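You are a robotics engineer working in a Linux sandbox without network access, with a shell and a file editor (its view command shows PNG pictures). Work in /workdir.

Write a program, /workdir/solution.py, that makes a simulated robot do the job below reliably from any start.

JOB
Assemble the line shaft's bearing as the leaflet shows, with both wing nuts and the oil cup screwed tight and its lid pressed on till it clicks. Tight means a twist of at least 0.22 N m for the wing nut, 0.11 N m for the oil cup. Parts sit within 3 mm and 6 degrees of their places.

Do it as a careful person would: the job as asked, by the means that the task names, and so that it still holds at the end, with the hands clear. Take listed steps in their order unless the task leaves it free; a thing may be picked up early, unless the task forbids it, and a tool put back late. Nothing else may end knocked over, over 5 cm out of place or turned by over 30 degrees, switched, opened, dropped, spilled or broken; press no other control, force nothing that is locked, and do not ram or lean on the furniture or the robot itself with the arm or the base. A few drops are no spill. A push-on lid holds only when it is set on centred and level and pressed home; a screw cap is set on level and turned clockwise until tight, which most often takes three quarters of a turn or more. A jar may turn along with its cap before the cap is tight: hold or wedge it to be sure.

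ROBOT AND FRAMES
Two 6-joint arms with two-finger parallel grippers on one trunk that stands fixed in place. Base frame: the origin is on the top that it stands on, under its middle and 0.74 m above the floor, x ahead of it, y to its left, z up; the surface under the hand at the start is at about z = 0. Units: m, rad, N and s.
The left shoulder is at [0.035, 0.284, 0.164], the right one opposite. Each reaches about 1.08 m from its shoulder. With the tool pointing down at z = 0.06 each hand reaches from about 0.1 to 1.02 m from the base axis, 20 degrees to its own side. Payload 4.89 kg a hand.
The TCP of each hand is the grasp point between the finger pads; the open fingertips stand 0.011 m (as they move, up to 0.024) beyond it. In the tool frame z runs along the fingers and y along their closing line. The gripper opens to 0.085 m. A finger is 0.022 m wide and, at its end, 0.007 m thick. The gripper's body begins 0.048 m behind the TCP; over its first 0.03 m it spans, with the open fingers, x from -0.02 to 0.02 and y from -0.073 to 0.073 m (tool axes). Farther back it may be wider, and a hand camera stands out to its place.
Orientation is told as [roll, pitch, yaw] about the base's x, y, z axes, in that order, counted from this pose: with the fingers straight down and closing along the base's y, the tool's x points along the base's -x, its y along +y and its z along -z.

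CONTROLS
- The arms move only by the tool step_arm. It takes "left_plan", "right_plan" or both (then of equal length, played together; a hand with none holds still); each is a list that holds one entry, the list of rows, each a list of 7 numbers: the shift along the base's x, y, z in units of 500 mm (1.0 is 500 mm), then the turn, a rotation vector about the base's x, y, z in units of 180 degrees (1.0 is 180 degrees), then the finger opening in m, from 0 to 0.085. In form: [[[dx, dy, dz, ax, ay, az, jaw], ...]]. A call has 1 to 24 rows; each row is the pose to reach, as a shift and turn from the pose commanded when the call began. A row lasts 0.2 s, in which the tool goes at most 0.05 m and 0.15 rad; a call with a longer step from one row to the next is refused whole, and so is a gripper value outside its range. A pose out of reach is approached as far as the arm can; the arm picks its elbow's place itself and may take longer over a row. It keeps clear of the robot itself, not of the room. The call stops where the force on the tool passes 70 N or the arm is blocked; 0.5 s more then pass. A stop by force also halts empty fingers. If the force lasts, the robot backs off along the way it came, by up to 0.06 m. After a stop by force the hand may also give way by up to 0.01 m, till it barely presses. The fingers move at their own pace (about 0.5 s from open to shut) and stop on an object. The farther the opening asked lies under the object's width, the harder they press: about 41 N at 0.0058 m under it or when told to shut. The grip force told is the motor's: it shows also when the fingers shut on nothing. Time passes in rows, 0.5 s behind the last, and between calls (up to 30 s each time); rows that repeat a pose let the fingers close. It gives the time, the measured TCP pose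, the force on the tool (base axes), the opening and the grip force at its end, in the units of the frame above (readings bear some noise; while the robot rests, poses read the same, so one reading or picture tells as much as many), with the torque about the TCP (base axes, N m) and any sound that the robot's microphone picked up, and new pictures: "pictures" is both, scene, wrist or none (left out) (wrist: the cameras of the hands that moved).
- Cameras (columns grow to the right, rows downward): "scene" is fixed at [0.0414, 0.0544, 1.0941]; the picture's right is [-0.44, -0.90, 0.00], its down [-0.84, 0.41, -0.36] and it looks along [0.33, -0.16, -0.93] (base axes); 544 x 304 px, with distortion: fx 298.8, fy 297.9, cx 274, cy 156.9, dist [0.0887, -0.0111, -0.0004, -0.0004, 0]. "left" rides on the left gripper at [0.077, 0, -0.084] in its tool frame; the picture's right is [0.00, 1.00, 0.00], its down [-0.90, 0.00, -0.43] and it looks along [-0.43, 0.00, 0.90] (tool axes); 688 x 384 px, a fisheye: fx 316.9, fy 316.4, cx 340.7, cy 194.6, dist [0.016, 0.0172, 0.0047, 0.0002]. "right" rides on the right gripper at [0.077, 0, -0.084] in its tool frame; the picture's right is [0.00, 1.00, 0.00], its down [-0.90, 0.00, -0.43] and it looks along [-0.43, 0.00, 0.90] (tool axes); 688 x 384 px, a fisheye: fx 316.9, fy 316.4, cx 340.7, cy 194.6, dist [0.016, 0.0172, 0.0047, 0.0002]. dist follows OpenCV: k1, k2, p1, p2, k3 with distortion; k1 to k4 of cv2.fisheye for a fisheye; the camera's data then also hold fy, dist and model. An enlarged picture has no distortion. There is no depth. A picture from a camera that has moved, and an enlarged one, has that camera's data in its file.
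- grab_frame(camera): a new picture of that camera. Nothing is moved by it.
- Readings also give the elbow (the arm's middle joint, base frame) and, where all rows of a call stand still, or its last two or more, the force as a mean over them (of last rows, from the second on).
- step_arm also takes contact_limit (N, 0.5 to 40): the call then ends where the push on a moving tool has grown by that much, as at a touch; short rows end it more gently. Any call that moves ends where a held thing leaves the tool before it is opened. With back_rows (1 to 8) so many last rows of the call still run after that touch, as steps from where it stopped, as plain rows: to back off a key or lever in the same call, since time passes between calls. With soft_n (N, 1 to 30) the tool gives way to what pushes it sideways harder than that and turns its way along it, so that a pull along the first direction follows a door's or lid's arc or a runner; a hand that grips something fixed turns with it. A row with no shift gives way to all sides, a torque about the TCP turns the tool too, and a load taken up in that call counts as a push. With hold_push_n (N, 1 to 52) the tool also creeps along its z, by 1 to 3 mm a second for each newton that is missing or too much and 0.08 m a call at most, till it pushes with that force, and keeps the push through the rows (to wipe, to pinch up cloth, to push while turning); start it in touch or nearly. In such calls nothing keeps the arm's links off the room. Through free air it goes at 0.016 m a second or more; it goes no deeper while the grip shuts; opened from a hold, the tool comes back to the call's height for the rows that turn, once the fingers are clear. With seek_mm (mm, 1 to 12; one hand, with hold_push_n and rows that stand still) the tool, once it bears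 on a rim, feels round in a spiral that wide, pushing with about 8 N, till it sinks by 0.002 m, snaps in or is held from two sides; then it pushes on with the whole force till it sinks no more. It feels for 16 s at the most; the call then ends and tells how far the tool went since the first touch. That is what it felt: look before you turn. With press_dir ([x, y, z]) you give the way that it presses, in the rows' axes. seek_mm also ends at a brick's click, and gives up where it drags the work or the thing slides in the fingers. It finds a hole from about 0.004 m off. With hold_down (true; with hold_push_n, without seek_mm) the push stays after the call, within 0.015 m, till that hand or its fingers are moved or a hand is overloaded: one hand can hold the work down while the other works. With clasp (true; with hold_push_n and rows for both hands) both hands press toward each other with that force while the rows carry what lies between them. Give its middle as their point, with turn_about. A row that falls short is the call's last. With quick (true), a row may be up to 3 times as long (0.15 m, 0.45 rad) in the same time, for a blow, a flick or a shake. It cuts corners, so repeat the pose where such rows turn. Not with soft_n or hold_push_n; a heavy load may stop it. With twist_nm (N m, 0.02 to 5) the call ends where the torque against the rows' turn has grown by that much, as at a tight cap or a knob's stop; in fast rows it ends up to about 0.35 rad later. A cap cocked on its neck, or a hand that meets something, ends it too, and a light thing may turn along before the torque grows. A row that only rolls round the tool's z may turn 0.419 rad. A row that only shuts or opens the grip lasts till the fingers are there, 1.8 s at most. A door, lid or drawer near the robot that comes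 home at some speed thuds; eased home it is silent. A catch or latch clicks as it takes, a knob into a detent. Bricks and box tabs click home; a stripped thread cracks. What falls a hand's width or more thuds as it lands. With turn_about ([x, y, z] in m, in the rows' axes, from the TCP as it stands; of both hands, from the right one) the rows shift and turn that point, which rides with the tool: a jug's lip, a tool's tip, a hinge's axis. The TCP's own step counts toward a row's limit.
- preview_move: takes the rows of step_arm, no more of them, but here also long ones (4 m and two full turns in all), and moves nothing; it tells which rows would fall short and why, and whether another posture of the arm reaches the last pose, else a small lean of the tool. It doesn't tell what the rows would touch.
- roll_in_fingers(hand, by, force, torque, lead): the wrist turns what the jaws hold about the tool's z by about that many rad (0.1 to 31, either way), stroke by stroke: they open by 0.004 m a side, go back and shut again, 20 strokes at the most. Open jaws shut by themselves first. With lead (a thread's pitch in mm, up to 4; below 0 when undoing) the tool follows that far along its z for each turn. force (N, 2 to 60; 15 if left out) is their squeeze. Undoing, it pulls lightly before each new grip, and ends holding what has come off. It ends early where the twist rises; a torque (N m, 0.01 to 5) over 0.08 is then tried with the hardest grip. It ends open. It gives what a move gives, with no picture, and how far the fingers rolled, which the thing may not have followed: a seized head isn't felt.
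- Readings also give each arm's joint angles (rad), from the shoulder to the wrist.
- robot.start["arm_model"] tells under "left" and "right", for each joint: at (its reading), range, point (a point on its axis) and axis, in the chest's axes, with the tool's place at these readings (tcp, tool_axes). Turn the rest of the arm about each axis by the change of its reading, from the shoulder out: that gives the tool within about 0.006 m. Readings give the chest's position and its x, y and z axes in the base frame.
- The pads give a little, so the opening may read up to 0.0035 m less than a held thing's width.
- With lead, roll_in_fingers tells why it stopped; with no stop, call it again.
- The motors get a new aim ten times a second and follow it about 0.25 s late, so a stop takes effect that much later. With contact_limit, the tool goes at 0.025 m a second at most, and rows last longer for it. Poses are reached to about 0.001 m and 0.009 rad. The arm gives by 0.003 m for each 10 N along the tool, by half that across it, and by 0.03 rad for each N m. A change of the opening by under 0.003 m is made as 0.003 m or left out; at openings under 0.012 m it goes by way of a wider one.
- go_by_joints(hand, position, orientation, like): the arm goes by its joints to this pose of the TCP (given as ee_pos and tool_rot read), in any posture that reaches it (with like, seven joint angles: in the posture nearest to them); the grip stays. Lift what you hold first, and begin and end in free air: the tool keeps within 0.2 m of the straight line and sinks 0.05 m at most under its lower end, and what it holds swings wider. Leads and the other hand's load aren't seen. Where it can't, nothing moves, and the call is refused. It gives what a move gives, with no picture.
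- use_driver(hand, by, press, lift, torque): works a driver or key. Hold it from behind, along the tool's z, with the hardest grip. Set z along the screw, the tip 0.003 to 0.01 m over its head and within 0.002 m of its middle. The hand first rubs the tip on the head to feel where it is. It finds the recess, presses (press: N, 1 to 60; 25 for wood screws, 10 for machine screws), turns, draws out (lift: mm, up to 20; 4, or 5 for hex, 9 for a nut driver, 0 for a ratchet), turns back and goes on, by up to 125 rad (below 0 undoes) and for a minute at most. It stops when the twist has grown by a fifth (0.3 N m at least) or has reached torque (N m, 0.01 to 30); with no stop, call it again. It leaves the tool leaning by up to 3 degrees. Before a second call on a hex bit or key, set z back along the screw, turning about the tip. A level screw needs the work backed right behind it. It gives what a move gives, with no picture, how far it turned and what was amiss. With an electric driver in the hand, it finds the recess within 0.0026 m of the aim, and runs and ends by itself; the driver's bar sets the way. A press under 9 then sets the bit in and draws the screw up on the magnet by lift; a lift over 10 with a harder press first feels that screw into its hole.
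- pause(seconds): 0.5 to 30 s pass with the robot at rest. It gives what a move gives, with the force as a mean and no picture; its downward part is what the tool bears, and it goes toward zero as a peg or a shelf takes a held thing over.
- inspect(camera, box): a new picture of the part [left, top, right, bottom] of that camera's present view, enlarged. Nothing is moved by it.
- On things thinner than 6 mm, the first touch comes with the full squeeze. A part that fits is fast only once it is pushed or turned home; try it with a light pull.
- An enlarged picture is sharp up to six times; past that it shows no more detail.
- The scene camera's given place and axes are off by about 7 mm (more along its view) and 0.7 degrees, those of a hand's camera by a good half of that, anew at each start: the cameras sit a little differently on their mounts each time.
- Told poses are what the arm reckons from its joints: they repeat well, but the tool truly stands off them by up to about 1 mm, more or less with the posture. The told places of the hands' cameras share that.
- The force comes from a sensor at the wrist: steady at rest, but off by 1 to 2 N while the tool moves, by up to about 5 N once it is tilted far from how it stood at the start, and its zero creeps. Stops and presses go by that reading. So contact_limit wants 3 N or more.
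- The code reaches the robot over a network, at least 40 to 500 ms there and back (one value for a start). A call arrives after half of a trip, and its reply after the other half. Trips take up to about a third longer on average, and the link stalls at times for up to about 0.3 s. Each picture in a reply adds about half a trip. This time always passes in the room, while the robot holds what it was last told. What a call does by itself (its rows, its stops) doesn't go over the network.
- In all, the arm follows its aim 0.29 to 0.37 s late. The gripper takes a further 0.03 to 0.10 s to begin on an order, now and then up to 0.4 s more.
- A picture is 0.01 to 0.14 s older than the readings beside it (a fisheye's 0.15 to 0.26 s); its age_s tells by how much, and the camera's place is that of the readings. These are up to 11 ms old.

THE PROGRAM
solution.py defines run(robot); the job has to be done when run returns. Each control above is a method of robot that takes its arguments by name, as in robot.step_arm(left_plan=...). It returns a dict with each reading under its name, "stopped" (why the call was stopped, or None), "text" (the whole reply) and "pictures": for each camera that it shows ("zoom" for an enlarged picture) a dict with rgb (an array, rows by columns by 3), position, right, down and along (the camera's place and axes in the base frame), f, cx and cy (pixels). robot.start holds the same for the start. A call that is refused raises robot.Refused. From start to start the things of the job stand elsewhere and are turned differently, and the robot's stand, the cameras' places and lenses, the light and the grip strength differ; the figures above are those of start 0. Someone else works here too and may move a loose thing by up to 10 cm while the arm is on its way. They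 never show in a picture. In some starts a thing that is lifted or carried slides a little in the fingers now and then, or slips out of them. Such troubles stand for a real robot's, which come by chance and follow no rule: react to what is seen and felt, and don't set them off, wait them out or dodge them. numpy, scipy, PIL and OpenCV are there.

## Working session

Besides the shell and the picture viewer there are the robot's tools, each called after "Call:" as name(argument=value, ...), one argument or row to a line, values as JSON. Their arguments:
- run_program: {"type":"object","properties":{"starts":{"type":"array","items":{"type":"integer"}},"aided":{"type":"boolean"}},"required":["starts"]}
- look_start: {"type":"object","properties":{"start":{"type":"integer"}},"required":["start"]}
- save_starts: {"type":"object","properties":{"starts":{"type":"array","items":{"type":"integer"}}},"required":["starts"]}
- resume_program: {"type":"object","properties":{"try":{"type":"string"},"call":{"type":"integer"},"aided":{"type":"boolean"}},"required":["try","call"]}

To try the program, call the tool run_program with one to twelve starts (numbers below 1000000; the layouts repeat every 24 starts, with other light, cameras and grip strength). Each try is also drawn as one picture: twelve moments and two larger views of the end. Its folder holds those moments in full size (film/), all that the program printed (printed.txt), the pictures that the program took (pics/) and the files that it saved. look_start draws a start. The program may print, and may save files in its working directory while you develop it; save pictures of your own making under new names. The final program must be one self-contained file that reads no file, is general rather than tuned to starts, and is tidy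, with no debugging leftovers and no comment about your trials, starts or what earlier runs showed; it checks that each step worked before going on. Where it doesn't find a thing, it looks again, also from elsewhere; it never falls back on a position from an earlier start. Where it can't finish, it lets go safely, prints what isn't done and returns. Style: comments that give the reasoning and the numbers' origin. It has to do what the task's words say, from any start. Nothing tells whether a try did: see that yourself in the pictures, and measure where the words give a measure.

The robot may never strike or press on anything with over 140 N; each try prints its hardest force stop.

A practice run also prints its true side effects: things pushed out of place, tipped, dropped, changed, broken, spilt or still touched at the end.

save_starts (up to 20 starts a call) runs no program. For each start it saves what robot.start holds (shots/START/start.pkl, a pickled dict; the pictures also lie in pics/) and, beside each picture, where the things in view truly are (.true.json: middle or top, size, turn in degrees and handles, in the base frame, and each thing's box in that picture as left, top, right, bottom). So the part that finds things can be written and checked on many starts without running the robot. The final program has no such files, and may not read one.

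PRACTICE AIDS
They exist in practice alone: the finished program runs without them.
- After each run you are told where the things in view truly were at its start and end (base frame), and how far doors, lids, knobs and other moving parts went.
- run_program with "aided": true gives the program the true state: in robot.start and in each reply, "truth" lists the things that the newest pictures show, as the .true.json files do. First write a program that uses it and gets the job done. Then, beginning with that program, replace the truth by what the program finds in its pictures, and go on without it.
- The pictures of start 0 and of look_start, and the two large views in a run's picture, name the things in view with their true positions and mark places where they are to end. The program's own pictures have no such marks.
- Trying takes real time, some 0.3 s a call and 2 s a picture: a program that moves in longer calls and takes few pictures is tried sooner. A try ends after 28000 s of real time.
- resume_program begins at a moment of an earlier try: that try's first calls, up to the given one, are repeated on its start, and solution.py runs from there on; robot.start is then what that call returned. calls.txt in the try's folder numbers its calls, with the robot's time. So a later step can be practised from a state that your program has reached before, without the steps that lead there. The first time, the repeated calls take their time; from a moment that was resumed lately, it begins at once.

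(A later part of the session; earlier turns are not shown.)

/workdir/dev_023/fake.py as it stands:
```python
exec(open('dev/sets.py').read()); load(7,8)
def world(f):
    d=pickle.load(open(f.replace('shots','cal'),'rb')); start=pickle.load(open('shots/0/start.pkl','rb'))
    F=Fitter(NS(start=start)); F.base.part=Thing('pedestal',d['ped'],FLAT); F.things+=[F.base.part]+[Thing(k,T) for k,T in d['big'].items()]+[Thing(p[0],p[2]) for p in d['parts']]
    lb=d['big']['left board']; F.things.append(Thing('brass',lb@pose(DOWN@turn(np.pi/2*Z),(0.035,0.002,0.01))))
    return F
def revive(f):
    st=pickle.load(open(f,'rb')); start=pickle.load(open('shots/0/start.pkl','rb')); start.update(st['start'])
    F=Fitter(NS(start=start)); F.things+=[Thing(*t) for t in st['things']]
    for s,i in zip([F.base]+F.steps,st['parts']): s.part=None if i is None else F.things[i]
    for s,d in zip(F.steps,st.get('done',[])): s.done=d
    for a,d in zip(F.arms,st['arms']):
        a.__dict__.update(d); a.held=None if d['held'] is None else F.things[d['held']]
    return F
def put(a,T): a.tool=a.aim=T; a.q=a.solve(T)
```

Call:
run_program(
  starts=[121,124,125,126,127,129,131,135],
  aided=true,
)

```text
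start 121: the program ran to its end; ended at 3897 s after 1676 calls; force stops 0; side effects: pb yoke was dropped, not set down; pb cup was dropped, not set down; picture: runs/032_start121/film.png
truly, at the start (base frame, m): bearing pedestal middle [0.226, 0.044, 0.05], turned -128.0 degrees; half brass middle [0.235, 0.232, 0.018], turned -74.0 degrees; half brass middle [0.365, 0.337, 0.023], turned 90.0 degrees; collared shaft middle [0.37, 0.273, 0.029], turned -90.0 degrees; boxwood spacer middle [0.316, 0.218, 0.012], turned -20.0 degrees; boxwood spacer middle [0.259, 0.345, 0.016], turned -56.0 degrees; iron yoke middle [0.267, -0.221, 0.03], turned 51.0 degrees; wing nut middle [0.389, -0.091, 0.009], turned 13.0 degrees; wing nut middle [0.403, -0.338, 0.007], turned -180.0 degrees; oil cup middle [0.503, -0.299, 0.015], turned -48.0 degrees; oil cup lid middle [0.323, -0.336, 0.015], turned -74.0 degrees; bearing leaflet middle [0.583, 0.117, 0.133], turned -92.0 degrees; left bearing board middle [0.33, 0.335, 0.015], turned -90.0 degrees; lantern leaflet middle [0.941, 0.32, 0.133], turned 90.0 degrees; right bearing board middle [0.33, -0.215, 0.01], turned -90.0 degrees
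truly, at the end (base frame, m): bearing pedestal middle [0.226, 0.044, 0.05], turned -128.0 degrees; half brass middle [0.226, 0.044, 0.053], turned -128.0 degrees; half brass middle [0.226, 0.044, 0.078], turned 52.0 degrees; collared shaft middle [0.226, 0.044, 0.065], turned -128.0 degrees; boxwood spacer middle [0.189, -0.003, 0.072], turned -21.0 degrees; boxwood spacer middle [0.262, 0.092, 0.072], turned -56.0 degrees; iron yoke middle [0.226, 0.045, 0.097], turned 52.0 degrees; wing nut middle [0.189, -0.004, 0.102], turned 150.0 degrees; wing nut middle [0.262, 0.091, 0.102], turned -120.0 degrees; oil cup middle [0.226, 0.045, 0.13], turned -112.0 degrees; oil cup lid middle [0.226, 0.045, 0.155], turned 29.0 degrees; new carrot seed tin middle [0.42, -0.68, 0.141], turned -74.0 degrees; stone dish middle [0.23, -0.7, 0.146], turned -14.0 degrees; left bearing board middle [0.33, 0.335, 0.015], turned -90.0 degrees; right bearing board middle [0.33, -0.215, 0.01], turned -90.0 degrees
truly, parts that move: cabbage seed drawer slides from 0 (shut) to 195 (open) mm: 0 at the start, 0 to 0 on the way, 0 at the end
UNDONE []
peak MB 571 real 4712 sim 3896.4 pictures 341

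start 124: the program ran to its end; ended at 3459 s after 1690 calls; force stops 0; side effects: pb shaft was dropped, not set down; pb yoke was dropped, not set down; pb brass top was dropped, not set down; picture: runs/032_start124/film.png
truly, at the start (base frame, m): bearing pedestal middle [0.28, 0.076, 0.05], turned -171.0 degrees; half brass middle [0.244, 0.298, 0.018], turned 96.0 degrees; half brass middle [0.373, 0.319, 0.023], turned 89.0 degrees; collared shaft middle [0.35, 0.217, 0.028], turned 93.0 degrees; boxwood spacer middle [0.403, 0.394, 0.016], turned -96.0 degrees; boxwood spacer middle [0.209, 0.444, 0.006], turned 169.0 degrees; iron yoke middle [0.27, -0.311, 0.03], turned -158.0 degrees; wing nut middle [0.415, -0.092, 0.009], turned -6.0 degrees; wing nut middle [0.336, -0.198, 0.017], turned 148.0 degrees; oil cup middle [0.316, -0.135, 0.025], turned 155.0 degrees; oil cup lid middle [0.392, -0.32, 0.022], turned 82.0 degrees; bearing leaflet middle [0.591, 0.149, 0.133], turned -98.0 degrees; right bearing board middle [0.33, -0.215, 0.01], turned -90.0 degrees; left bearing board middle [0.338, 0.318, 0.015], turned -91.0 degrees
truly, at the end (base frame, m): bearing pedestal middle [0.279, 0.076, 0.05], turned -171.0 degrees; half brass middle [0.279, 0.077, 0.053], turned -172.0 degrees; half brass middle [0.28, 0.076, 0.078], turned -171.0 degrees; collared shaft middle [0.28, 0.076, 0.065], turned -172.0 degrees; boxwood spacer middle [0.338, 0.086, 0.072], turned 69.0 degrees; boxwood spacer middle [0.221, 0.068, 0.072], turned 98.0 degrees; iron yoke middle [0.279, 0.076, 0.097], turned 8.0 degrees; wing nut middle [0.22, 0.068, 0.102], turned -129.0 degrees; wing nut middle [0.339, 0.085, 0.102], turned -126.0 degrees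; oil cup middle [0.279, 0.076, 0.13], turned 74.0 degrees; oil cup lid middle [0.279, 0.076, 0.155], turned 69.0 degrees; new carrot seed tin middle [0.42, -0.68, 0.141], turned -74.0 degrees; stone dish middle [0.23, -0.7, 0.146], turned -14.0 degrees; left bearing board middle [0.337, 0.326, 0.015], turned -89.0 degrees; right bearing board middle [0.33, -0.218, 0.01], turned -91.0 degrees; cabbage seed drawer middle [0.372, -0.735, -0.037], slid to 0.0 (shut 0.0, open 0.195)
truly, parts that move: cabbage seed drawer slides from 0 (shut) to 195 (open) mm: 0 at the start, 0 to 0 on the way, 0 at the end
UNDONE []
peak MB 569 real 4258 sim 3458.6 pictures 316

start 125: the program ran to its end; ended at 3281 s after 1457 calls; force stops 0; side effects: none; picture: runs/032_start125/film.png
truly, at the start (base frame, m): bearing pedestal middle [0.26, -0.068, 0.05], turned 3.0 degrees; half brass middle [0.188, 0.3, 0.013], turned 102.0 degrees; half brass middle [0.324, 0.175, 0.023], turned 90.0 degrees; collared shaft middle [0.396, 0.276, 0.023], turned 147.0 degrees; boxwood spacer middle [0.303, 0.08, 0.016], turned 118.0 degrees; boxwood spacer middle [0.222, 0.096, 0.016], turned 159.0 degrees; iron yoke middle [0.222, -0.378, 0.03], turned -23.0 degrees; wing nut middle [0.291, -0.491, 0.007], turned 24.0 degrees; wing nut middle [0.364, -0.451, 0.017], turned 13.0 degrees; oil cup middle [0.249, -0.234, 0.014], turned 109.0 degrees; oil cup lid middle [0.379, -0.262, 0.022], turned -115.0 degrees; stone dish middle [0.18, -0.85, 0.146], turned -14.0 degrees; bearing leaflet middle [0.535, -0.076, 0.133], turned -87.0 degrees; new carrot seed tin middle [0.37, -0.83, 0.141], turned -74.0 degrees; left bearing board middle [0.289, 0.173, 0.015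], turned -90.0 degrees; cabbage seed drawer middle [0.322, -0.885, -0.037], slid to 0.0 (shut 0.0, open 0.195)
truly, at the end (base frame, m): bearing pedestal middle [0.26, -0.068, 0.05], turned 3.0 degrees; half brass middle [0.26, -0.068, 0.053], turned 3.0 degrees; half brass middle [0.26, -0.068, 0.078], turned 3.0 degrees; collared shaft middle [0.26, -0.068, 0.065], turned 3.0 degrees; boxwood spacer middle [0.2, -0.072, 0.072], turned 90.0 degrees; boxwood spacer middle [0.32, -0.065, 0.072], turned -12.0 degrees; iron yoke middle [0.259, -0.068, 0.097], turned 3.0 degrees; wing nut middle [0.32, -0.065, 0.102], turned -47.0 degrees; wing nut middle [0.2, -0.071, 0.102], turned -138.0 degrees; oil cup middle [0.259, -0.068, 0.13], turned -1.0 degrees; oil cup lid middle [0.259, -0.068, 0.155], turned -159.0 degrees; right bearing board middle [0.28, -0.365, 0.01], turned -90.0 degrees; new carrot seed tin middle [0.37, -0.83, 0.141], turned -74.0 degrees; stone dish middle [0.18, -0.85, 0.146], turned -14.0 degrees
truly, parts that move: cabbage seed drawer slides from 0 (shut) to 195 (open) mm: 0 at the start, 0 to 0 on the way, 0 at the end
UNDONE []
peak MB 575 real 5113 sim 3280.6 pictures 283

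start 126: the program ran to its end; ended at 3750 s after 1714 calls; force stops 0; side effects: none; picture: runs/032_start126/film.png
truly, at the start (base frame, m): bearing pedestal middle [0.285, -0.039, 0.05], turned -177.0 degrees; half brass middle [0.246, 0.37, 0.013], turned 106.0 degrees; half brass middle [0.376, 0.247, 0.023], turned 91.0 degrees; collared shaft middle [0.382, 0.183, 0.029], turned -89.0 degrees; boxwood spacer middle [0.345, 0.316, 0.016], turned -169.0 degrees; boxwood spacer middle [0.249, 0.158, 0.016], turned 35.0 degrees; iron yoke middle [0.278, -0.389, 0.03], turned -173.0 degrees; wing nut middle [0.298, -0.21, 0.017], turned 136.0 degrees; wing nut middle [0.414, -0.437, 0.007], turned 15.0 degrees; oil cup middle [0.289, -0.272, 0.025], turned -174.0 degrees; oil cup lid middle [0.427, -0.318, 0.022], turned 6.0 degrees; bearing leaflet middle [0.571, 0.019, 0.133], turned -86.0 degrees; right bearing board middle [0.331, -0.303, 0.01], turned -90.0 degrees; left bearing board middle [0.341, 0.244, 0.015], turned -89.0 degrees
truly, at the end (base frame, m): bearing pedestal middle [0.285, -0.038, 0.05], turned -177.0 degrees; half brass middle [0.285, -0.038, 0.053], turned 3.0 degrees; half brass middle [0.285, -0.038, 0.078], turned -177.0 degrees; collared shaft middle [0.285, -0.038, 0.065], turned -177.0 degrees; boxwood spacer middle [0.225, -0.042, 0.072], turned -74.0 degrees; boxwood spacer middle [0.345, -0.035, 0.072], turned 23.0 degrees; iron yoke middle [0.285, -0.038, 0.097], turned -177.0 degrees; wing nut middle [0.345, -0.035, 0.102], turned -129.0 degrees; wing nut middle [0.225, -0.041, 0.102], turned 47.0 degrees; oil cup middle [0.285, -0.038, 0.13], turned -12.0 degrees; oil cup lid middle [0.285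, -0.038, 0.155], turned 40.0 degrees; new carrot seed tin middle [0.42, -0.78, 0.141], turned -74.0 degrees; stone dish middle [0.23, -0.8, 0.146], turned -14.0 degrees; right bearing board middle [0.331, -0.303, 0.01], turned -90.0 degrees; left bearing board middle [0.341, 0.244, 0.015], turned -89.0 degrees
truly, parts that move: cabbage seed drawer slides from 0 (shut) to 195 (open) mm: 0 at the start, 0 to 0 on the way, 0 at the end
UNDONE []
peak MB 576 real 5783 sim 3749.9 pictures 348

start 127: the program ran to its end; ended at 4183 s after 1494 calls; force stops 0; side effects: none; picture: runs/032_start127/film.png
truly, at the start (base frame, m): bearing pedestal middle [0.235, 0.095, 0.05], turned -164.0 degrees; half brass middle [0.443, 0.36, 0.018], turned 54.0 degrees; half brass middle [0.365, 0.337, 0.023], turned 90.0 degrees; collared shaft middle [0.243, 0.285, 0.028], turned 170.0 degrees; boxwood spacer middle [0.306, 0.36, 0.016], turned -13.0 degrees; boxwood spacer middle [0.106, 0.26, 0.006], turned 86.0 degrees; iron yoke middle [0.237, -0.139, 0.028], turned 1.0 degrees; wing nut middle [0.392, -0.158, 0.019], turned 98.0 degrees; wing nut middle [0.407, -0.33, 0.01], turned 92.0 degrees; oil cup middle [0.397, -0.086, 0.018], turned 94.0 degrees; oil cup lid middle [0.369, -0.248, 0.022], turned -177.0 degrees; bearing leaflet middle [0.581, 0.056, 0.133], turned -87.0 degrees; left bearing board middle [0.33, 0.335, 0.015], turned -90.0 degrees; right bearing board middle [0.337, -0.215, 0.01], turned -85.0 degrees
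truly, at the end (base frame, m): bearing pedestal middle [0.234, 0.095, 0.05], turned -164.0 degrees; half brass middle [0.235, 0.095, 0.053], turned -164.0 degrees; half brass middle [0.517, 0.284, 0.014], turned 15.0 degrees; collared shaft middle [0.234, 0.095, 0.065], turned -164.0 degrees; boxwood spacer middle [0.306, 0.361, 0.016], turned -13.0 degrees; boxwood spacer middle [0.106, 0.26, 0.006], turned 86.0 degrees; iron yoke middle [0.237, -0.139, 0.028], turned 1.0 degrees; wing nut middle [0.392, -0.158, 0.019], turned 98.0 degrees; wing nut middle [0.407, -0.33, 0.01], turned 92.0 degrees; oil cup middle [0.391, -0.085, 0.015], turned -172.0 degrees; oil cup lid middle [0.369, -0.248, 0.022], turned -177.0 degrees; new carrot seed tin middle [0.42, -0.68, 0.141], turned -74.0 degrees; stone dish middle [0.23, -0.7, 0.146], turned -14.0 degrees; left bearing board middle [0.329, 0.336, 0.015], turned -90.0 degrees; right bearing board middle [0.337, -0.215, 0.01], turned -85.0 degrees; cabbage seed drawer middle [0.372, -0.735, -0.037], slid to 0.0 (shut 0.0, open 0.195)
truly, parts that move: cabbage seed drawer slides from 0 (shut) to 195 (open) mm: 0 at the start, 0 to 0 on the way, 0 at the end
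UNDONE ['upper half brass', 'first spacer', 'second spacer', 'yoke', 'first wing nut', 'second wing nut', 'oil cup', 'lid']
peak MB 569 real 9250 sim 4182.5 pictures 423

start 129: the program ran to its end; ended at 2828 s after 1482 calls; force stops 0; side effects: none; picture: runs/032_start129/film.png
truly, at the start (base frame, m): bearing pedestal middle [0.295, 0.047, 0.05], turned -1.0 degrees; half brass middle [0.218, 0.448, 0.013], turned -26.0 degrees; half brass middle [0.365, 0.335, 0.023], turned 89.0 degrees; collared shaft middle [0.396, 0.441, 0.023], turned -170.0 degrees; boxwood spacer middle [0.299, 0.467, 0.006], turned -151.0 degrees; boxwood spacer middle [0.286, 0.275, 0.016], turned -78.0 degrees; iron yoke middle [0.238, -0.175, 0.03], turned -109.0 degrees; wing nut middle [0.451, -0.292, 0.01], turned -172.0 degrees; wing nut middle [0.343, -0.127, 0.017], turned -58.0 degrees; oil cup middle [0.461, -0.161, 0.015], turned 49.0 degrees; oil cup lid middle [0.408, -0.12, 0.022], turned -101.0 degrees; left bearing board middle [0.33, 0.333, 0.015], turned -91.0 degrees; bearing leaflet middle [0.593, 0.15, 0.133], turned -96.0 degrees; right bearing board middle [0.334, -0.208, 0.01], turned -86.0 degrees
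truly, at the end (base frame, m): bearing pedestal middle [0.295, 0.047, 0.05], turned -1.0 degrees; half brass middle [0.295, 0.047, 0.053], turned -1.0 degrees; half brass middle [0.295, 0.047, 0.078], turned -1.0 degrees; collared shaft middle [0.295, 0.047, 0.065], turned 179.0 degrees; boxwood spacer middle [0.235, 0.048, 0.072], turned -160.0 degrees; boxwood spacer middle [0.355, 0.045, 0.072], turned 13.0 degrees; iron yoke middle [0.295, 0.046, 0.097], turned -1.0 degrees; wing nut middle [0.235, 0.048, 0.102], turned -131.0 degrees; wing nut middle [0.355, 0.046, 0.102], turned -120.0 degrees; oil cup middle [0.295, 0.046, 0.13], turned 110.0 degrees; oil cup lid middle [0.295, 0.046, 0.155], turned 157.0 degrees; new carrot seed tin middle [0.42, -0.68, 0.141], turned -74.0 degrees; stone dish middle [0.23, -0.7, 0.146], turned -14.0 degrees; left bearing board middle [0.33, 0.333, 0.015], turned -91.0 degrees; right bearing board middle [0.334, -0.208, 0.01], turned -86.0 degrees
truly, parts that move: cabbage seed drawer slides from 0 (shut) to 195 (open) mm: 0 at the start, 0 to 0 on the way, 0 at the end
UNDONE []
peak MB 569 real 4497 sim 2827.8 pictures 285

start 131: the program ran to its end; ended at 2435 s after 1089 calls; force stops 0; side effects: none; picture: runs/032_start131/film.png
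truly, at the start (base frame, m): bearing pedestal middle [0.229, -0.106, 0.05], turned 151.0 degrees; half brass middle [0.245, 0.259, 0.019], turned 80.0 degrees; half brass middle [0.371, 0.184, 0.023], turned 91.0 degrees; collared shaft middle [0.377, 0.12, 0.029], turned -89.0 degrees; boxwood spacer middle [0.238, 0.105, 0.016], turned 22.0 degrees; boxwood spacer middle [0.376, 0.311, 0.006], turned 7.0 degrees; iron yoke middle [0.316, -0.427, 0.03], turned -72.0 degrees; wing nut middle [0.417, -0.25, 0.007], turned -124.0 degrees; wing nut middle [0.218, -0.317, 0.01], turned -61.0 degrees; oil cup middle [0.366, -0.229, 0.014], turned -55.0 degrees; oil cup lid middle [0.22, -0.377, 0.013], turned 146.0 degrees; stone dish middle [0.23, -0.85, 0.146], turned -14.0 degrees; new carrot seed tin middle [0.42, -0.83, 0.141], turned -74.0 degrees; bearing leaflet middle [0.589, -0.069, 0.133], turned -81.0 degrees; left bearing board middle [0.336, 0.181, 0.015], turned -89.0 degrees; cabbage seed drawer middle [0.372, -0.885, -0.037], slid to 0.0 (shut 0.0, open 0.195)
truly, at the end (base frame, m): bearing pedestal middle [0.229, -0.106, 0.05], turned 151.0 degrees; half brass middle [0.229, -0.107, 0.053], turned 151.0 degrees; half brass middle [0.229, -0.106, 0.078], turned 151.0 degrees; collared shaft middle [0.229, -0.106, 0.065], turned 151.0 degrees; boxwood spacer middle [0.176, -0.077, 0.072], turned -73.0 degrees; boxwood spacer middle [0.282, -0.136, 0.072], turned -152.0 degrees; iron yoke middle [0.23, -0.106, 0.097], turned -29.0 degrees; wing nut middle [0.282, -0.136, 0.102], turned -139.0 degrees; wing nut middle [0.177, -0.077, 0.102], turned 17.0 degrees; oil cup middle [0.23, -0.106, 0.13], turned -8.0 degrees; oil cup lid middle [0.23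, -0.106, 0.155], turned -94.0 degrees; right bearing board middle [0.333, -0.382, 0.01], turned -90.0 degrees; new carrot seed tin middle [0.42, -0.83, 0.141], turned -74.0 degrees; stone dish middle [0.23, -0.85, 0.146], turned -14.0 degrees
truly, parts that move: cabbage seed drawer slides from 0 (shut) to 195 (open) mm: 0 at the start, 0 to 0 on the way, 0 at the end
UNDONE []
peak MB 559 real 3516 sim 2435.0 pictures 179

start 135: the program ran to its end; ended at 3197 s after 1292 calls; force stops 0; side effects: none; picture: runs/032_start135/film.png
truly, at the start (base frame, m): bearing pedestal middle [0.287, 0.063, 0.05], turned -31.0 degrees; half brass middle [0.275, 0.459, 0.018], turned -127.0 degrees; half brass middle [0.363, 0.341, 0.023], turned 93.0 degrees; collared shaft middle [0.371, 0.278, 0.029], turned -87.0 degrees; boxwood spacer middle [0.236, 0.322, 0.016], turned 6.0 degrees; boxwood spacer middle [0.226, 0.231, 0.012], turned -178.0 degrees; iron yoke middle [0.251, -0.289, 0.03], turned 160.0 degrees; wing nut middle [0.423, -0.336, 0.01], turned -87.0 degrees; wing nut middle [0.295, -0.189, 0.017], turned -175.0 degrees; oil cup middle [0.456, -0.213, 0.015], turned -56.0 degrees; oil cup lid middle [0.221, -0.176, 0.015], turned 35.0 degrees; bearing leaflet middle [0.562, 0.002, 0.133], turned -89.0 degrees; right bearing board middle [0.331, -0.216, 0.01], turned -96.0 degrees; left bearing board middle [0.328, 0.338, 0.015], turned -87.0 degrees; lantern leaflet middle [0.941, 0.32, 0.133], turned 90.0 degrees
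truly, at the end (base frame, m): bearing pedestal middle [0.287, 0.064, 0.05], turned -31.0 degrees; half brass middle [0.287, 0.064, 0.053], turned -31.0 degrees; half brass middle [0.287, 0.064, 0.078], turned -31.0 degrees; collared shaft middle [0.287, 0.063, 0.065], turned 149.0 degrees; boxwood spacer middle [0.338, 0.033, 0.072], turned 91.0 degrees; boxwood spacer middle [0.236, 0.095, 0.072], turned -1.0 degrees; iron yoke middle [0.287, 0.064, 0.097], turned 149.0 degrees; wing nut middle [0.236, 0.095, 0.102], turned -120.0 degrees; wing nut middle [0.339, 0.033, 0.102], turned -122.0 degrees; oil cup middle [0.287, 0.064, 0.13], turned 150.0 degrees; oil cup lid middle [0.287, 0.064, 0.155], turned -25.0 degrees; new carrot seed tin middle [0.42, -0.68, 0.141], turned -74.0 degrees; stone dish middle [0.23, -0.7, 0.146], turned -14.0 degrees; left bearing board middle [0.328, 0.338, 0.015], turned -87.0 degrees; right bearing board middle [0.331, -0.216, 0.01], turned -96.0 degrees
truly, parts that move: cabbage seed drawer slides from 0 (shut) to 195 (open) mm: 0 at the start, 0 to 0 on the way, 0 at the end
UNDONE []
peak MB 574 real 4245 sim 3196.7 pictures 239
```

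```bash
cd /workdir; grep '^#' runs/032_start127/log.txt | grep -v 'found\|checkpoint' | cut -c1-220 | tail -90
```

```text
#    ==== lower half brass
#    examine brass 0.75 [0.443  0.3608 0.0184] 12.0 true-est [ 0.  -0.8 -0.4] tilt 12 yaw 54.0
#    plan ('left', 1.64, 0.052, 0.003, None)
#    INJECT drop brass [0.288 0.126 0.15 ] in pedestal frame [0.06  0.014 0.149]
# lower half brass: the brass has slipped out
#    examine brass 0.74 [0.2878 0.1258 0.1039] 2.0 true-est [-79.8  69.2 -90.9] tilt 0 yaw -4.0
# lower half brass: the brass is not where it was
#    examine brass 0.81 [0.2079 0.1947 0.0126] 0.0 true-est [0.1 0.3 0.4] tilt 0 yaw -4.0
#    plan None
# lower half brass: the brass lay where it could not be taken for mounting
#    examine brass 0.81 [0.4193 0.0197 0.0117] 0.0 true-est [0.7 0.3 1.3] tilt 0 yaw -4.0
#    plan ('right', 1.42, 0.052, 0.003, None)
#    gauge 0.79 0.75 [1.0, 68.3, 10.6]
#    gauge 0.81 0.79 [0.1, 24.7, 4.1]
#    lower -0.2 [0.4, -0.2, 9.4] [-1.4 -0.1  2.3]
#    inspect 0.82 0.82 [0.3, -0.6, 6.7] true-est [ 0.5 -0.5  0.4] tilt 0 yaw -164.0
#    ==== shaft
#    examine shaft 0.68 [0.2423 0.2862 0.0279] 90.0 true-est [ 0.7 -0.2  0.1] tilt 9 yaw 168.0
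#    plan ('left', 1.31, 0.025, 0.006, None)
#    gauge 0.71 0.63 [1.0, 60.4, 4.4]
#    gauge 0.71 0.67 [0.2, 22.6, 7.4]
#    lower -0.7 [0.6, 3.8, 2.7] [ 1.  -0.4 -2. ]
#    inspect 0.71 0.74 [0.4, 0.1, 8.4] true-est [-0.2 -0.3 -0.4] tilt 10 yaw -164.0
#    ==== upper half brass
#    examine brass 0.79 [0.3645 0.3375 0.0231] 180.0 true-est [ 0.5 -0.5 -0.1] tilt 180 yaw 90.0
#    plan ('left', 1.94, 0.038, 0.003, None)
# upper half brass: the brass has slipped out
#    examine brass 0.8 [0.3097 0.1633 0.0454] 179.0 true-est [ 39.3  65.7 -22.4] tilt 0 yaw -117.0
# upper half brass: the brass is not where it was
#    examine brass 0.78 [0.3483 0.2294 0.0226] 1.0 true-est [ 0.7 -0.4  0.4] tilt 0 yaw -117.0
#    plan None
# upper half brass: the brass lay where it could not be taken for mounting
#    examine brass 0.8 [0.4195 0.0202 0.0122] 1.0 true-est [ 0.5 -0.2  0.8] tilt 0 yaw -118.0
#    plan ('left', 1.65, 0.052, 0.003, (0.038, array([0.37, 0.21, 0.26])))
#    gauge 0.76 None None
#    gauge 0.76 None None
#    inspect 0.7 0.77 [0.3, -0.2, 5.9] true-est [ 0.4 -0.4  0. ] tilt 10 yaw -164.0
# upper half brass: the brass has slipped out
# upper half brass: the right arm was stopped: stopped in row 11 (right hand): the held thing left the tool; the commanded pose is now the measured one
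#    examine brass 0.76 [0.2337 0.0952 0.0743] 180.0 true-est [  1.3  -0.2 -21.3] tilt 0 yaw -164.0
# upper half brass: the brass is not where it was
#    examine brass 0.82 [ 0.4586 -0.1135  0.0119] 1.0 true-est [ 0.4 -0.5  1.1] tilt 0 yaw 162.0
#    plan ('right', 1.91, 0.052, 0.003, (0.038, array([0.35, 0.19, 0.26])))
#    gauge 0.86 None None
#    gauge 0.84 None None
#    inspect 0.72 0.76 [0.1, 0.3, 5.6] true-est [-0.1 -1.4 -0.3] tilt 10 yaw -164.0
# upper half brass: the brass has slipped out
#    examine brass 0.79 [0.4879 0.6107 0.016 ] 38.0 true-est [ 0.1 -0.7 -0. ] tilt 38 yaw 32.0
#    plan ('left', 1.35, 0.052, 0.006, (0.038, array([0.45, 0.21, 0.14])))
# upper half brass: the brass has slipped out
#    examine brass 0.8 [0.4751 0.2891 0.0252] 100.0 true-est [ 41.9  -5.1 -11.2] tilt 4 yaw 15.0
# upper half brass: the brass is not where it was
#    examine brass 0.47 [0.1047 0.064  0.0351] 90.0 true-est [130.3  31.   17.9] tilt 0 yaw -164.0
# upper half brass: the brass is not where it was
#    examine brass 0.45 [0.1045 0.0649 0.0347] 90.0 true-est [130.5  30.1  18.3] tilt 0 yaw -164.0
# upper half brass: the brass is not where it was
#    examine brass 0.45 [0.1051 0.0626 0.0349] 90.0 true-est [129.9  32.4  18.1] tilt 0 yaw -164.0
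# upper half brass: the brass is not where it was
#    examine brass 0.39 [0.5259 0.2875 0.0174] 164.0 true-est [-8.9 -3.5 -3.4] tilt 4 yaw 15.0
# upper half brass: the brass is not where it was
#    examine brass 0.45 [0.3507 0.1944 0.0474] 68.0 true-est [-115.7  -99.4    5.6] tilt 0 yaw -164.0
# upper half brass: the brass is not where it was
#    examine brass 0.45 [0.1045 0.0646 0.034 ] 90.0 true-est [130.5  30.4  19. ] tilt 0 yaw -164.0
# upper half brass: the brass is not where it was
#    examine brass 0.45 [0.1043 0.066  0.0359] 90.0 true-est [130.7  29.   17.1] tilt 0 yaw -164.0
# upper half brass: the brass is not where it was
# UNDONE ['upper half brass', 'first spacer', 'second spacer', 'yoke', 'first wing nut', 'second wing nut', 'oil cup', 'lid']
# peak MB 569
# real 9250 sim 4182.5 pictures 423
```

View /workdir/runs/032_start127/film.png

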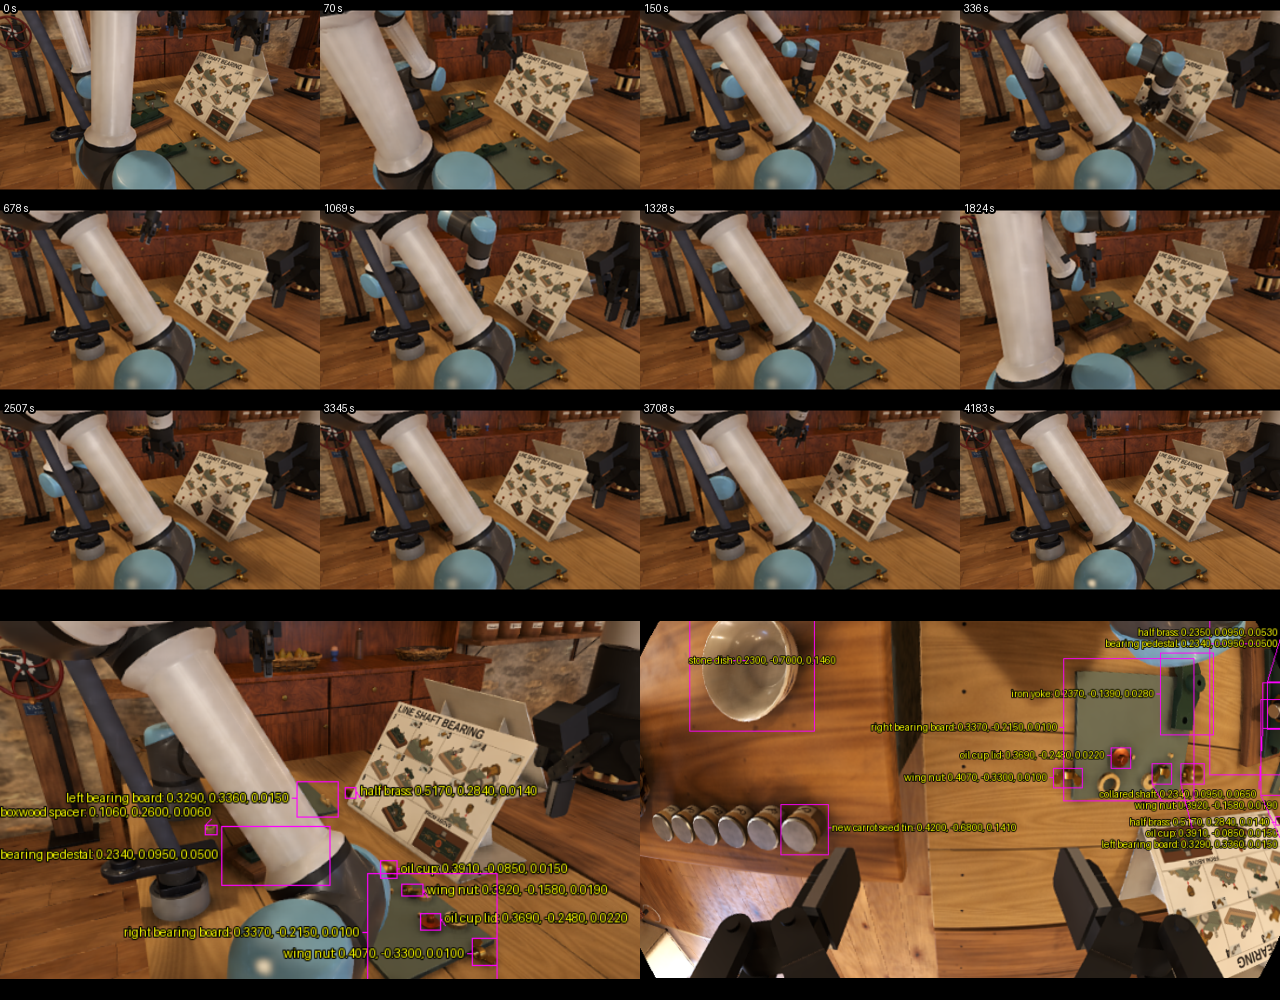

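```bash
cd /workdir; grep -n 'slipped out' runs/032_start127/log.txt; for n in $(grep -n 'upper half brass: the brass has slipped out' runs/032_start127/log.txt | cut -d: -f1); do echo ----; sed -n "$((n-12)),$((n+2))p" runs/032_start127/log.txt | cut -c1-330; done
```

```text
85:# lower half brass: the brass has slipped out
335:# upper half brass: the brass has slipped out
519:# upper half brass: the brass has slipped out
635:# upper half brass: the brass has slipped out
716:# upper half brass: the brass has slipped out
----
#    plan ('left', 1.94, 0.038, 0.003, None)
279 t640.2 step_arm left_plan=8 | [0.3649 0.3379 0.0839] F[ 0.9 -0.5 -0.3] M[0.09 0.14 0.  ] w0.0851 g0.1
280 t641.8 pause seconds=1.0 | [0.365  0.3379 0.0839] F[ 1.   0.  -0.6] M[0.   0.14 0.01] w0.0851 g0.0 | [ 0.3297 -0.4991  0.33  ] F[-0.4  0.3  0.7] M[-0.01 -0.04  0.  ] w0.0851 g0.1
281 inspect left
282 t643.5 step_arm left_plan=2 | [0.365  0.3379 0.0839] F[ 0.9  0.  -0.3] M[0.02 0.14 0.  ] w0.044 g0.1
283 t644.8 step_arm left_plan=3 | [0.3647 0.3372 0.059 ] F[ 1.1 -0.2  0.1] M[0.03 0.17 0.  ] w0.044 g0.0
284 t646.0 step_arm left_plan=2 | [0.3648 0.3372 0.0592] F[ 0.8 -0.2 -0.1] M[0.04 0.12 0.  ] w0.044 g0.1
285 t648.5 step_arm left_plan=9 contact_limit=6 | [0.3646 0.3374 0.0347] F[ 1.3 -0.3  0.6] M[0.04 0.19 0.01] w0.044 g0.1
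286 t649.9 step_arm left_plan=2 | [0.3645 0.3373 0.0348] F[ 1.3 -0.2  1.1] M[ 0.02  0.21 -0.01] w0.0381 g39.0
287 t651.0 pause seconds=0.5 | [0.3645 0.3373 0.0348] F[ 1.2 -0.3  1.1] M[ 0.04  0.19 -0.01] w0.0381 g38.0 | [ 0.3297 -0.4991  0.33  ] F[-0.5  0.5  0.7] M[-0.04 -0.04  0.  ] w0.0851 g0.1
288 t653.6 step_arm left_plan=9 contact_limit=14 | [0.3645 0.3369 0.0738] F[ 1.9 -0.6 -1.5] M[ 0.08  0.27 -0.01] w0.0381 g39.2
289 t655.9 step_arm left_plan=12 | [0.3096 0.1632 0.1689] F[ 0.3 -0.7  0. ] M[ 0.1   0.08 -0.01] w0.024 g0.1 ['stopped in row 7 (left hand): the held thing left the tool; the commanded pose is now the measured one']
# upper half brass: the brass has slipped out
290 t658.4 step_arm left_plan=8 | [0.4118 0.0759 0.386 ] F[0.9 0.4 0.1] M[-0.06  0.15 -0.03] w0.0851 g0.0
291 t660.0 pause seconds=1.0 | [0.4117 0.0761 0.3858] F[ 0.7  0.5 -0.2] M[-0.08  0.13 -0.03] w0.0851 g0.0 | [ 0.3297 -0.4992  0.3301] F[-0.4  0.3  0.8] M[-0.03 -0.04  0.  ] w0.0851 g0.1
----
448 t1027.0 step_arm left_plan=7 | [0.4067 0.2655 0.2623] F[4.  8.9 1.5] M[ 0.15 -0.01  0.18] w0.0637 g0.0
449 t1032.6 step_arm right_plan=24 | [ 0.4409 -0.4863  0.3185] F[-1.5  0.5 -1.4] M[-0.09 -0.2   0.04] w0.0381 g39.0
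450 t1034.2 step_arm right_plan=3 | [ 0.3299 -0.4999  0.3296] F[-1.2  0.4 -1.3] M[-0.03 -0.15 -0.02] w0.0381 g38.4
451 t1038.0 step_arm left_plan=15 | [0.3408 0.157  0.1085] F[ 4.1  5.  -0.1] M[-0.36  0.36  0.25] w0.0851 g0.1
452 t1039.6 pause seconds=1.0 | [0.3409 0.1568 0.1088] F[ 4.1  5.  -0.2] M[-0.38  0.38  0.25] w0.0851 g0.0 | [ 0.3297 -0.5001  0.3296] F[-1.4  0.4 -1.6] M[-0.04 -0.19 -0.01] w0.0381 g39.7
453 inspect left
454 t1042.0 step_arm left_plan=7 | [0.33   0.0958 0.1541] F[ 2.8  0.6 -1.4] M[-0.08  0.47  0.09] w0.0851 g0.0
455 t1043.7 pause seconds=1.0 | [0.3301 0.0959 0.154 ] F[ 3.   0.6 -1.3] M[-0.08  0.48  0.08] w0.0851 g0.1 | [ 0.3297 -0.5001  0.3296] F[-1.7  0.4 -1.6] M[-0.02 -0.24 -0.02] w0.0381 g38.4
456 inspect left
#    inspect 0.7 0.77 [0.3, -0.2, 5.9] true-est [ 0.4 -0.4  0. ] tilt 10 yaw -164.0
457 t1047.5 step_arm left_plan=12 | [0.3295 0.4992 0.3293] F[ 1.4 -0.7  0.4] M[0.12 0.21 0.  ] w0.0851 g0.1
458 t1052.6 step_arm right_plan=21 | [0.2337 0.0952 0.1318] F[-1.7 -0.2 -0.9] M[ 0.03 -0.23  0.01] w0.0288 g23.0
# upper half brass: the brass has slipped out
459 t1055.5 step_arm right_plan=21 | [ 0.4269 -0.1568  0.2576] F[-1.7 -0.1  0.6] M[-0.01 -0.24 -0.02] w0.0224 g0.1 ['heard: thud', 'stopped in row 11 (right hand): the held thing left the tool; the commanded pose is now the measured one']
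# upper half brass: the right arm was stopped: stopped in row 11 (right hand): the held thing left the tool; the commanded pose is now the measured one
----
553 t1260.0 step_arm left_plan=24 | [0.3415 0.4661 0.3039] F[ 1.3  0.  -1.3] M[ 0.04  0.2  -0.04] w0.0381 g39.3
554 t1261.3 step_arm left_plan=3 | [0.3301 0.4994 0.3294] F[ 0.7 -0.1 -1.8] M[ 0.01  0.1  -0.02] w0.0381 g39.2
555 t1265.6 step_arm right_plan=17 | [0.1469 0.0131 0.118 ] F[-2.   1.2  0. ] M[-0.15 -0.12 -0.27] w0.0851 g0.0
556 t1267.2 pause seconds=1.0 | [0.3302 0.4993 0.3293] F[ 1.3  0.3 -1.4] M[-0.03  0.19 -0.01] w0.0381 g38.9 | [0.1471 0.0131 0.118 ] F[-1.9  1.5  0. ] M[-0.15 -0.12 -0.27] w0.0851 g0.1
557 inspect right
558 t1269.7 step_arm right_plan=7 | [0.213  0.0344 0.1794] F[-1.9  0.7 -0.4] M[-0.06 -0.2  -0.17] w0.0851 g0.0
559 t1271.4 pause seconds=1.0 | [0.3302 0.4993 0.3293] F[ 1.1  0.7 -1.7] M[-0.1   0.17 -0.01] w0.0381 g38.7 | [0.2129 0.0345 0.1792] F[-2.   0.5 -0.4] M[-0.03 -0.21 -0.17] w0.0851 g0.1
560 inspect right
#    inspect 0.72 0.76 [0.1, 0.3, 5.6] true-est [-0.1 -1.4 -0.3] tilt 10 yaw -164.0
561 t1277.7 step_arm right_plan=24 | [ 0.358  -0.4746  0.3176] F[-1.7  0.   1.1] M[ 0.01 -0.23  0.  ] w0.0851 g0.1
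562 t1278.9 step_arm right_plan=2 | [ 0.3301 -0.4995  0.3302] F[-1.6  0.3  0.3] M[-0.02 -0.22 -0.02] w0.0851 g0.1
563 t1280.5 step_arm left_plan=13 | [0.3733 0.3976 0.2882] F[ 1.5 -0.7 -0.4] M[ 0.11  0.21 -0.01] w0.0243 g0.0 ['heard: thud', 'stopped in row 4 (left hand): the held thing left the tool; the commanded pose is now the measured one']
# upper half brass: the brass has slipped out
564 t1282.3 step_arm left_plan=5 | [0.3688 0.3966 0.3122] F[ 2.   0.8 -0.6] M[-0.13  0.31  0.01] w0.0848 g0.0
565 t1283.9 pause seconds=1.0 | [0.3686 0.3966 0.3123] F[ 1.7  0.9 -1.1] M[-0.14  0.31  0.01] w0.0848 g0.1 | [ 0.3302 -0.4994  0.3301] F[-1.7  0.5  0.5] M[-0.07 -0.24 -0.02] w0.0851 g0.0
----
#    plan ('left', 1.35, 0.052, 0.006, (0.038, array([0.45, 0.21, 0.14])))
629 t1473.0 step_arm left_plan=15 | [0.454  0.589  0.0667] F[ 1.4 -1.5  0.6] M[0.15 0.18 0.18] w0.0848 g0.0
630 t1474.6 pause seconds=1.0 | [0.454  0.5889 0.0664] F[ 1.3 -1.4  0.3] M[0.17 0.15 0.18] w0.0848 g0.1 | [ 0.3297 -0.4997  0.3298] F[-1.6  0.3  0.4] M[-0.04 -0.22 -0.03] w0.0851 g0.0
631 inspect left
632 t1476.2 step_arm left_plan=2 | [0.4539 0.5889 0.0664] F[ 1.5 -1.6  0.7] M[0.17 0.21 0.21] w0.064 g0.1
633 t1477.6 step_arm left_plan=3 | [0.4667 0.5968 0.0465] F[ 1.  -2.8  1.3] M[0.26 0.18 0.26] w0.064 g0.0
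634 t1478.7 step_arm left_plan=2 | [0.4668 0.597  0.0465] F[ 1.3 -2.4  1.2] M[0.21 0.2  0.24] w0.064 g0.0
635 t1481.3 step_arm left_plan=9 contact_limit=6 | [0.4798 0.6054 0.0268] F[ 1.7 -3.3  1.4] M[0.3  0.29 0.33] w0.064 g0.1
636 t1482.6 step_arm left_plan=2 | [0.4796 0.6054 0.0269] F[ 1.8 -3.3  1.5] M[0.31 0.26 0.33] w0.052 g39.0
637 t1483.8 pause seconds=0.5 | [0.4796 0.6054 0.0269] F[ 2.  -2.9  1.7] M[0.26 0.29 0.31] w0.052 g39.0 | [ 0.3297 -0.4996  0.3298] F[-1.8  0.2  0.1] M[-0.03 -0.25 -0.03] w0.0851 g0.2
638 t1486.3 step_arm left_plan=9 contact_limit=14 | [0.48   0.6054 0.0661] F[ 1.7 -2.3 -1.4] M[0.22 0.22 0.23] w0.052 g38.4
639 t1489.9 step_arm left_plan=16 | [0.4772 0.2934 0.1453] F[2.4 1.2 0.8] M[-0.1   0.33 -0.13] w0.0381 g0.2 ['stopped in row 14 (left hand): the held thing left the tool; the commanded pose is now the measured one']
# upper half brass: the brass has slipped out
640 t1492.7 step_arm left_plan=10 | [0.4118 0.0742 0.3856] F[ 1.5 -0.6 -0.2] M[ 0.09  0.23 -0.04] w0.0848 g0.1
641 t1494.3 pause seconds=1.0 | [0.412  0.0744 0.3854] F[ 1.6 -0.5 -0.2] M[ 0.08  0.24 -0.04] w0.0848 g0.0 | [ 0.3297 -0.4996  0.3298] F[-1.8  0.4  0.1] M[-0.05 -0.25 -0.03] w0.0851 g0.0
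```

```bash
cd /workdir; grep -n 'examine brass 0.39' runs/032_start127/log.txt; n=$(grep -n 'examine brass 0.39' runs/032_start127/log.txt | cut -d: -f1); sed -n "$((n-16)),$((n+1))p" runs/032_start127/log.txt | cut -c1-200; cat tmp/pics.py; grep -n 'checkpoint survey\|found brass' runs/032_start127/log.txt | cut -c1-160
```

```text
1055:#    examine brass 0.39 [0.5259 0.2875 0.0174] 164.0 true-est [-8.9 -3.5 -3.4] tilt 4 yaw 15.0
948 inspect right
949 t2440.7 step_arm right_plan=23 | [ 0.2496 -0.3912  0.3184] F[-2.7  1.6  1.8] M[ 0.03 -0.4   0.29] w0.0851 g0.1
950 t2442.4 pause seconds=1.0 | [0.3306 0.5005 0.3294] F[ 2.  -2.1  1.3] M[0.3  0.31 0.  ] w0.0848 g0.1 | [ 0.2498 -0.3912  0.3184] F[-2.5  1.6  1.6] M[ 0.02 -0.38  0.28] w0.0851 g0.1
951 inspect right
952 t2445.6 step_arm right_plan=10 | [ 0.2062 -0.0395  0.3313] F[-2.6  0.1  1.5] M[ 0.12 -0.37  0.16] w0.0851 g0.0
953 t2447.2 pause seconds=1.0 | [0.3306 0.5005 0.3294] F[ 1.8 -1.8  1.3] M[0.26 0.27 0.  ] w0.0848 g0.0 | [ 0.2062 -0.0394  0.3313] F[-2.4  0.3  1.7] M[ 0.11 -0.36  0.15] w0.0851 g0.0
954 inspect right
#    found brass [0.526 0.287 0.017] 0.36 true-est [-8.9 -3.5 -3.4] tilt 4 yaw 15.0
# checkpoint survey11 at call 954, t 2447, real 5832
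955 t2482.1 step_arm right_plan=20 | [ 0.3297 -0.4992  0.3289] F[-2.1  0.6 -0.2] M[-0.07 -0.27  0.  ] w0.0851 g0.1
956 t2484.7 step_arm left_plan=9 | [0.5148 0.351  0.1313] F[1.9 0.5 3. ] M[ 0.13  0.4  -0.14] w0.0848 g0.0
957 t2486.3 pause seconds=1.0 | [0.5146 0.351  0.1313] F[1.8 0.7 3.1] M[ 0.11  0.38 -0.13] w0.0848 g0.3 | [ 0.3298 -0.4991  0.3289] F[-2.3  0.7 -0.2] M[-0.07 -0.31  0.  ] w0.0851 g0.0
958 inspect left
959 t2489.4 step_arm left_plan=10 | [0.5257 0.3417 0.1363] F[ 1.9 -1.   1.5] M[ 0.2   0.29 -0.08] w0.0848 g0.1
960 t2491.0 pause seconds=1.0 | [0.5259 0.3418 0.1365] F[ 1.9 -1.1  1.6] M[ 0.21  0.3  -0.08] w0.0848 g0.0 | [ 0.3298 -0.4991  0.3289] F[-2.1  0.9 -0.1] M[-0.09 -0.27 -0.02] w0.0851 g0.2
961 inspect left
#    examine brass 0.39 [0.5259 0.2875 0.0174] 164.0 true-est [-8.9 -3.5 -3.4] tilt 4 yaw 15.0
# upper half brass: the brass is not where it was
exec(open('dev/fake.py').read())
# pics.py run first last [cols size]: the program's pictures with what it believed drawn in
S=shots(sys.argv[1],int(sys.argv[2]),int(sys.argv[3]))
V,arms=mkviews(S); size=int(sys.argv[5]) if len(sys.argv)>5 else 420; ims=[]
for v,z in zip(V,S):
    im=cv2.resize(np.uint8(255*(v.rgb[:,:,::-1]/255.)**0.7),(size,size),interpolation=cv2.INTER_AREA)
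    cv2.putText(im,f"{z['n']} {z['hand']}",(4,16),0,0.55,(0,255,255),2); ims.append(im)
sheet(ims,int(sys.argv[4]) if len(sys.argv)>4 else 3)
51:#    found brass [0.364 0.337 0.021] 0.61 true-est [ 0.5 -0.5  1.9] tilt 180 yaw 90.0
57:#    found brass [0.442 0.361 0.017] 0.48 true-est [ 0.9 -0.7  1. ] tilt 12 yaw 54.0
60:# checkpoint survey1 at call 48, t 93, real 206
140:#    found brass [0.207 0.195 0.014] 0.65 true-est [ 0.6  0.5 -0.7] tilt 0 yaw -4.0
141:#    found brass [0.364 0.338 0.021] 0.58 true-est [ 0.9 -0.7  1.6] tilt 180 yaw 90.0
142:# checkpoint survey2 at call 121, t 263, real 560
213:#    found brass [0.364 0.338 0.022] 0.61 true-est [ 0.8 -0.6  1.4] tilt 180 yaw 90.0
214:#    found brass [0.417 0.021 0.013] 0.42 true-est [ 2.9 -1.   0.2] tilt 0 yaw -4.0
215:# checkpoint survey3 at call 188, t 430, real 1358
392:#    found brass [0.347 0.229 0.021] 0.48 true-est [1.8 0.1 2. ] tilt 0 yaw -117.0
393:# checkpoint survey4 at call 343, t 766, real 2212
463:#    found brass [0.42  0.02  0.011] 0.48 true-est [ 0.4 -0.2  2. ] tilt 0 yaw -118.0
464:# checkpoint survey5 at call 409, t 930, real 2532
579:#    found brass [ 0.459 -0.113  0.01 ] 0.47 true-est [ 0.1 -0.9  2.8] tilt 0 yaw 162.0
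580:# checkpoint survey6 at call 514, t 1163, real 2902
695:#    found brass [0.487 0.611 0.016] 0.47 true-est [ 1.4 -0.8  0.2] tilt 38 yaw 32.0
696:# checkpoint survey7 at call 622, t 1427, real 3610
797:#    found brass [0.105 0.064 0.035] 0.38 true-est [130.3  31.   17.9] tilt 0 yaw -164.0
798:# checkpoint survey8 at call 717, t 1698, real 4294
881:#    found brass [0.104 0.065 0.035] 0.28 true-est [130.5  30.1  18.3] tilt 0 yaw -164.0
882:# checkpoint survey9 at call 797, t 1951, real 4719
966:#    found brass [0.105 0.063 0.035] 0.2 true-est [129.9  32.4  18.1] tilt 0 yaw -164.0
967:# checkpoint survey10 at call 878, t 2205, real 5197
1046:#    found brass [0.526 0.287 0.017] 0.36 true-est [-8.9 -3.5 -3.4] tilt 4 yaw 15.0
1047:# checkpoint survey11 at call 954, t 2447, real 5832
1129:#    found brass [0.351 0.194 0.047] 0.36 true-est [-115.7  -99.4    5.6] tilt 0 yaw -164.0
1130:# checkpoint survey12 at call 1033, t 2696, real 6242
1214:# checkpoint survey13 at call 1114, t 2952, real 6739
1286:#    found brass [0.105 0.065 0.034] 0.12 true-est [130.5  30.4  19. ] tilt 0 yaw -164.0
1287:# checkpoint survey14 at call 1184, t 3175, real 7236
1371:# checkpoint survey15 at call 1265, t 3428, real 7690
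1448:# checkpoint survey16 at call 1340, t 3666, real 8219
1520:#    found brass [0.104 0.066 0.036] 0.04 true-est [130.7  29.   17.1] tilt 0 yaw -164.0
1521:# checkpoint survey17 at call 1410, t 3890, real 8755
1606:# checkpoint survey18 at call 1492, t 4146, real 9223
```

```bash
cd /workdir; python tmp/pics.py 032_start127 958 961 2 600
```

```text
(no output)
```

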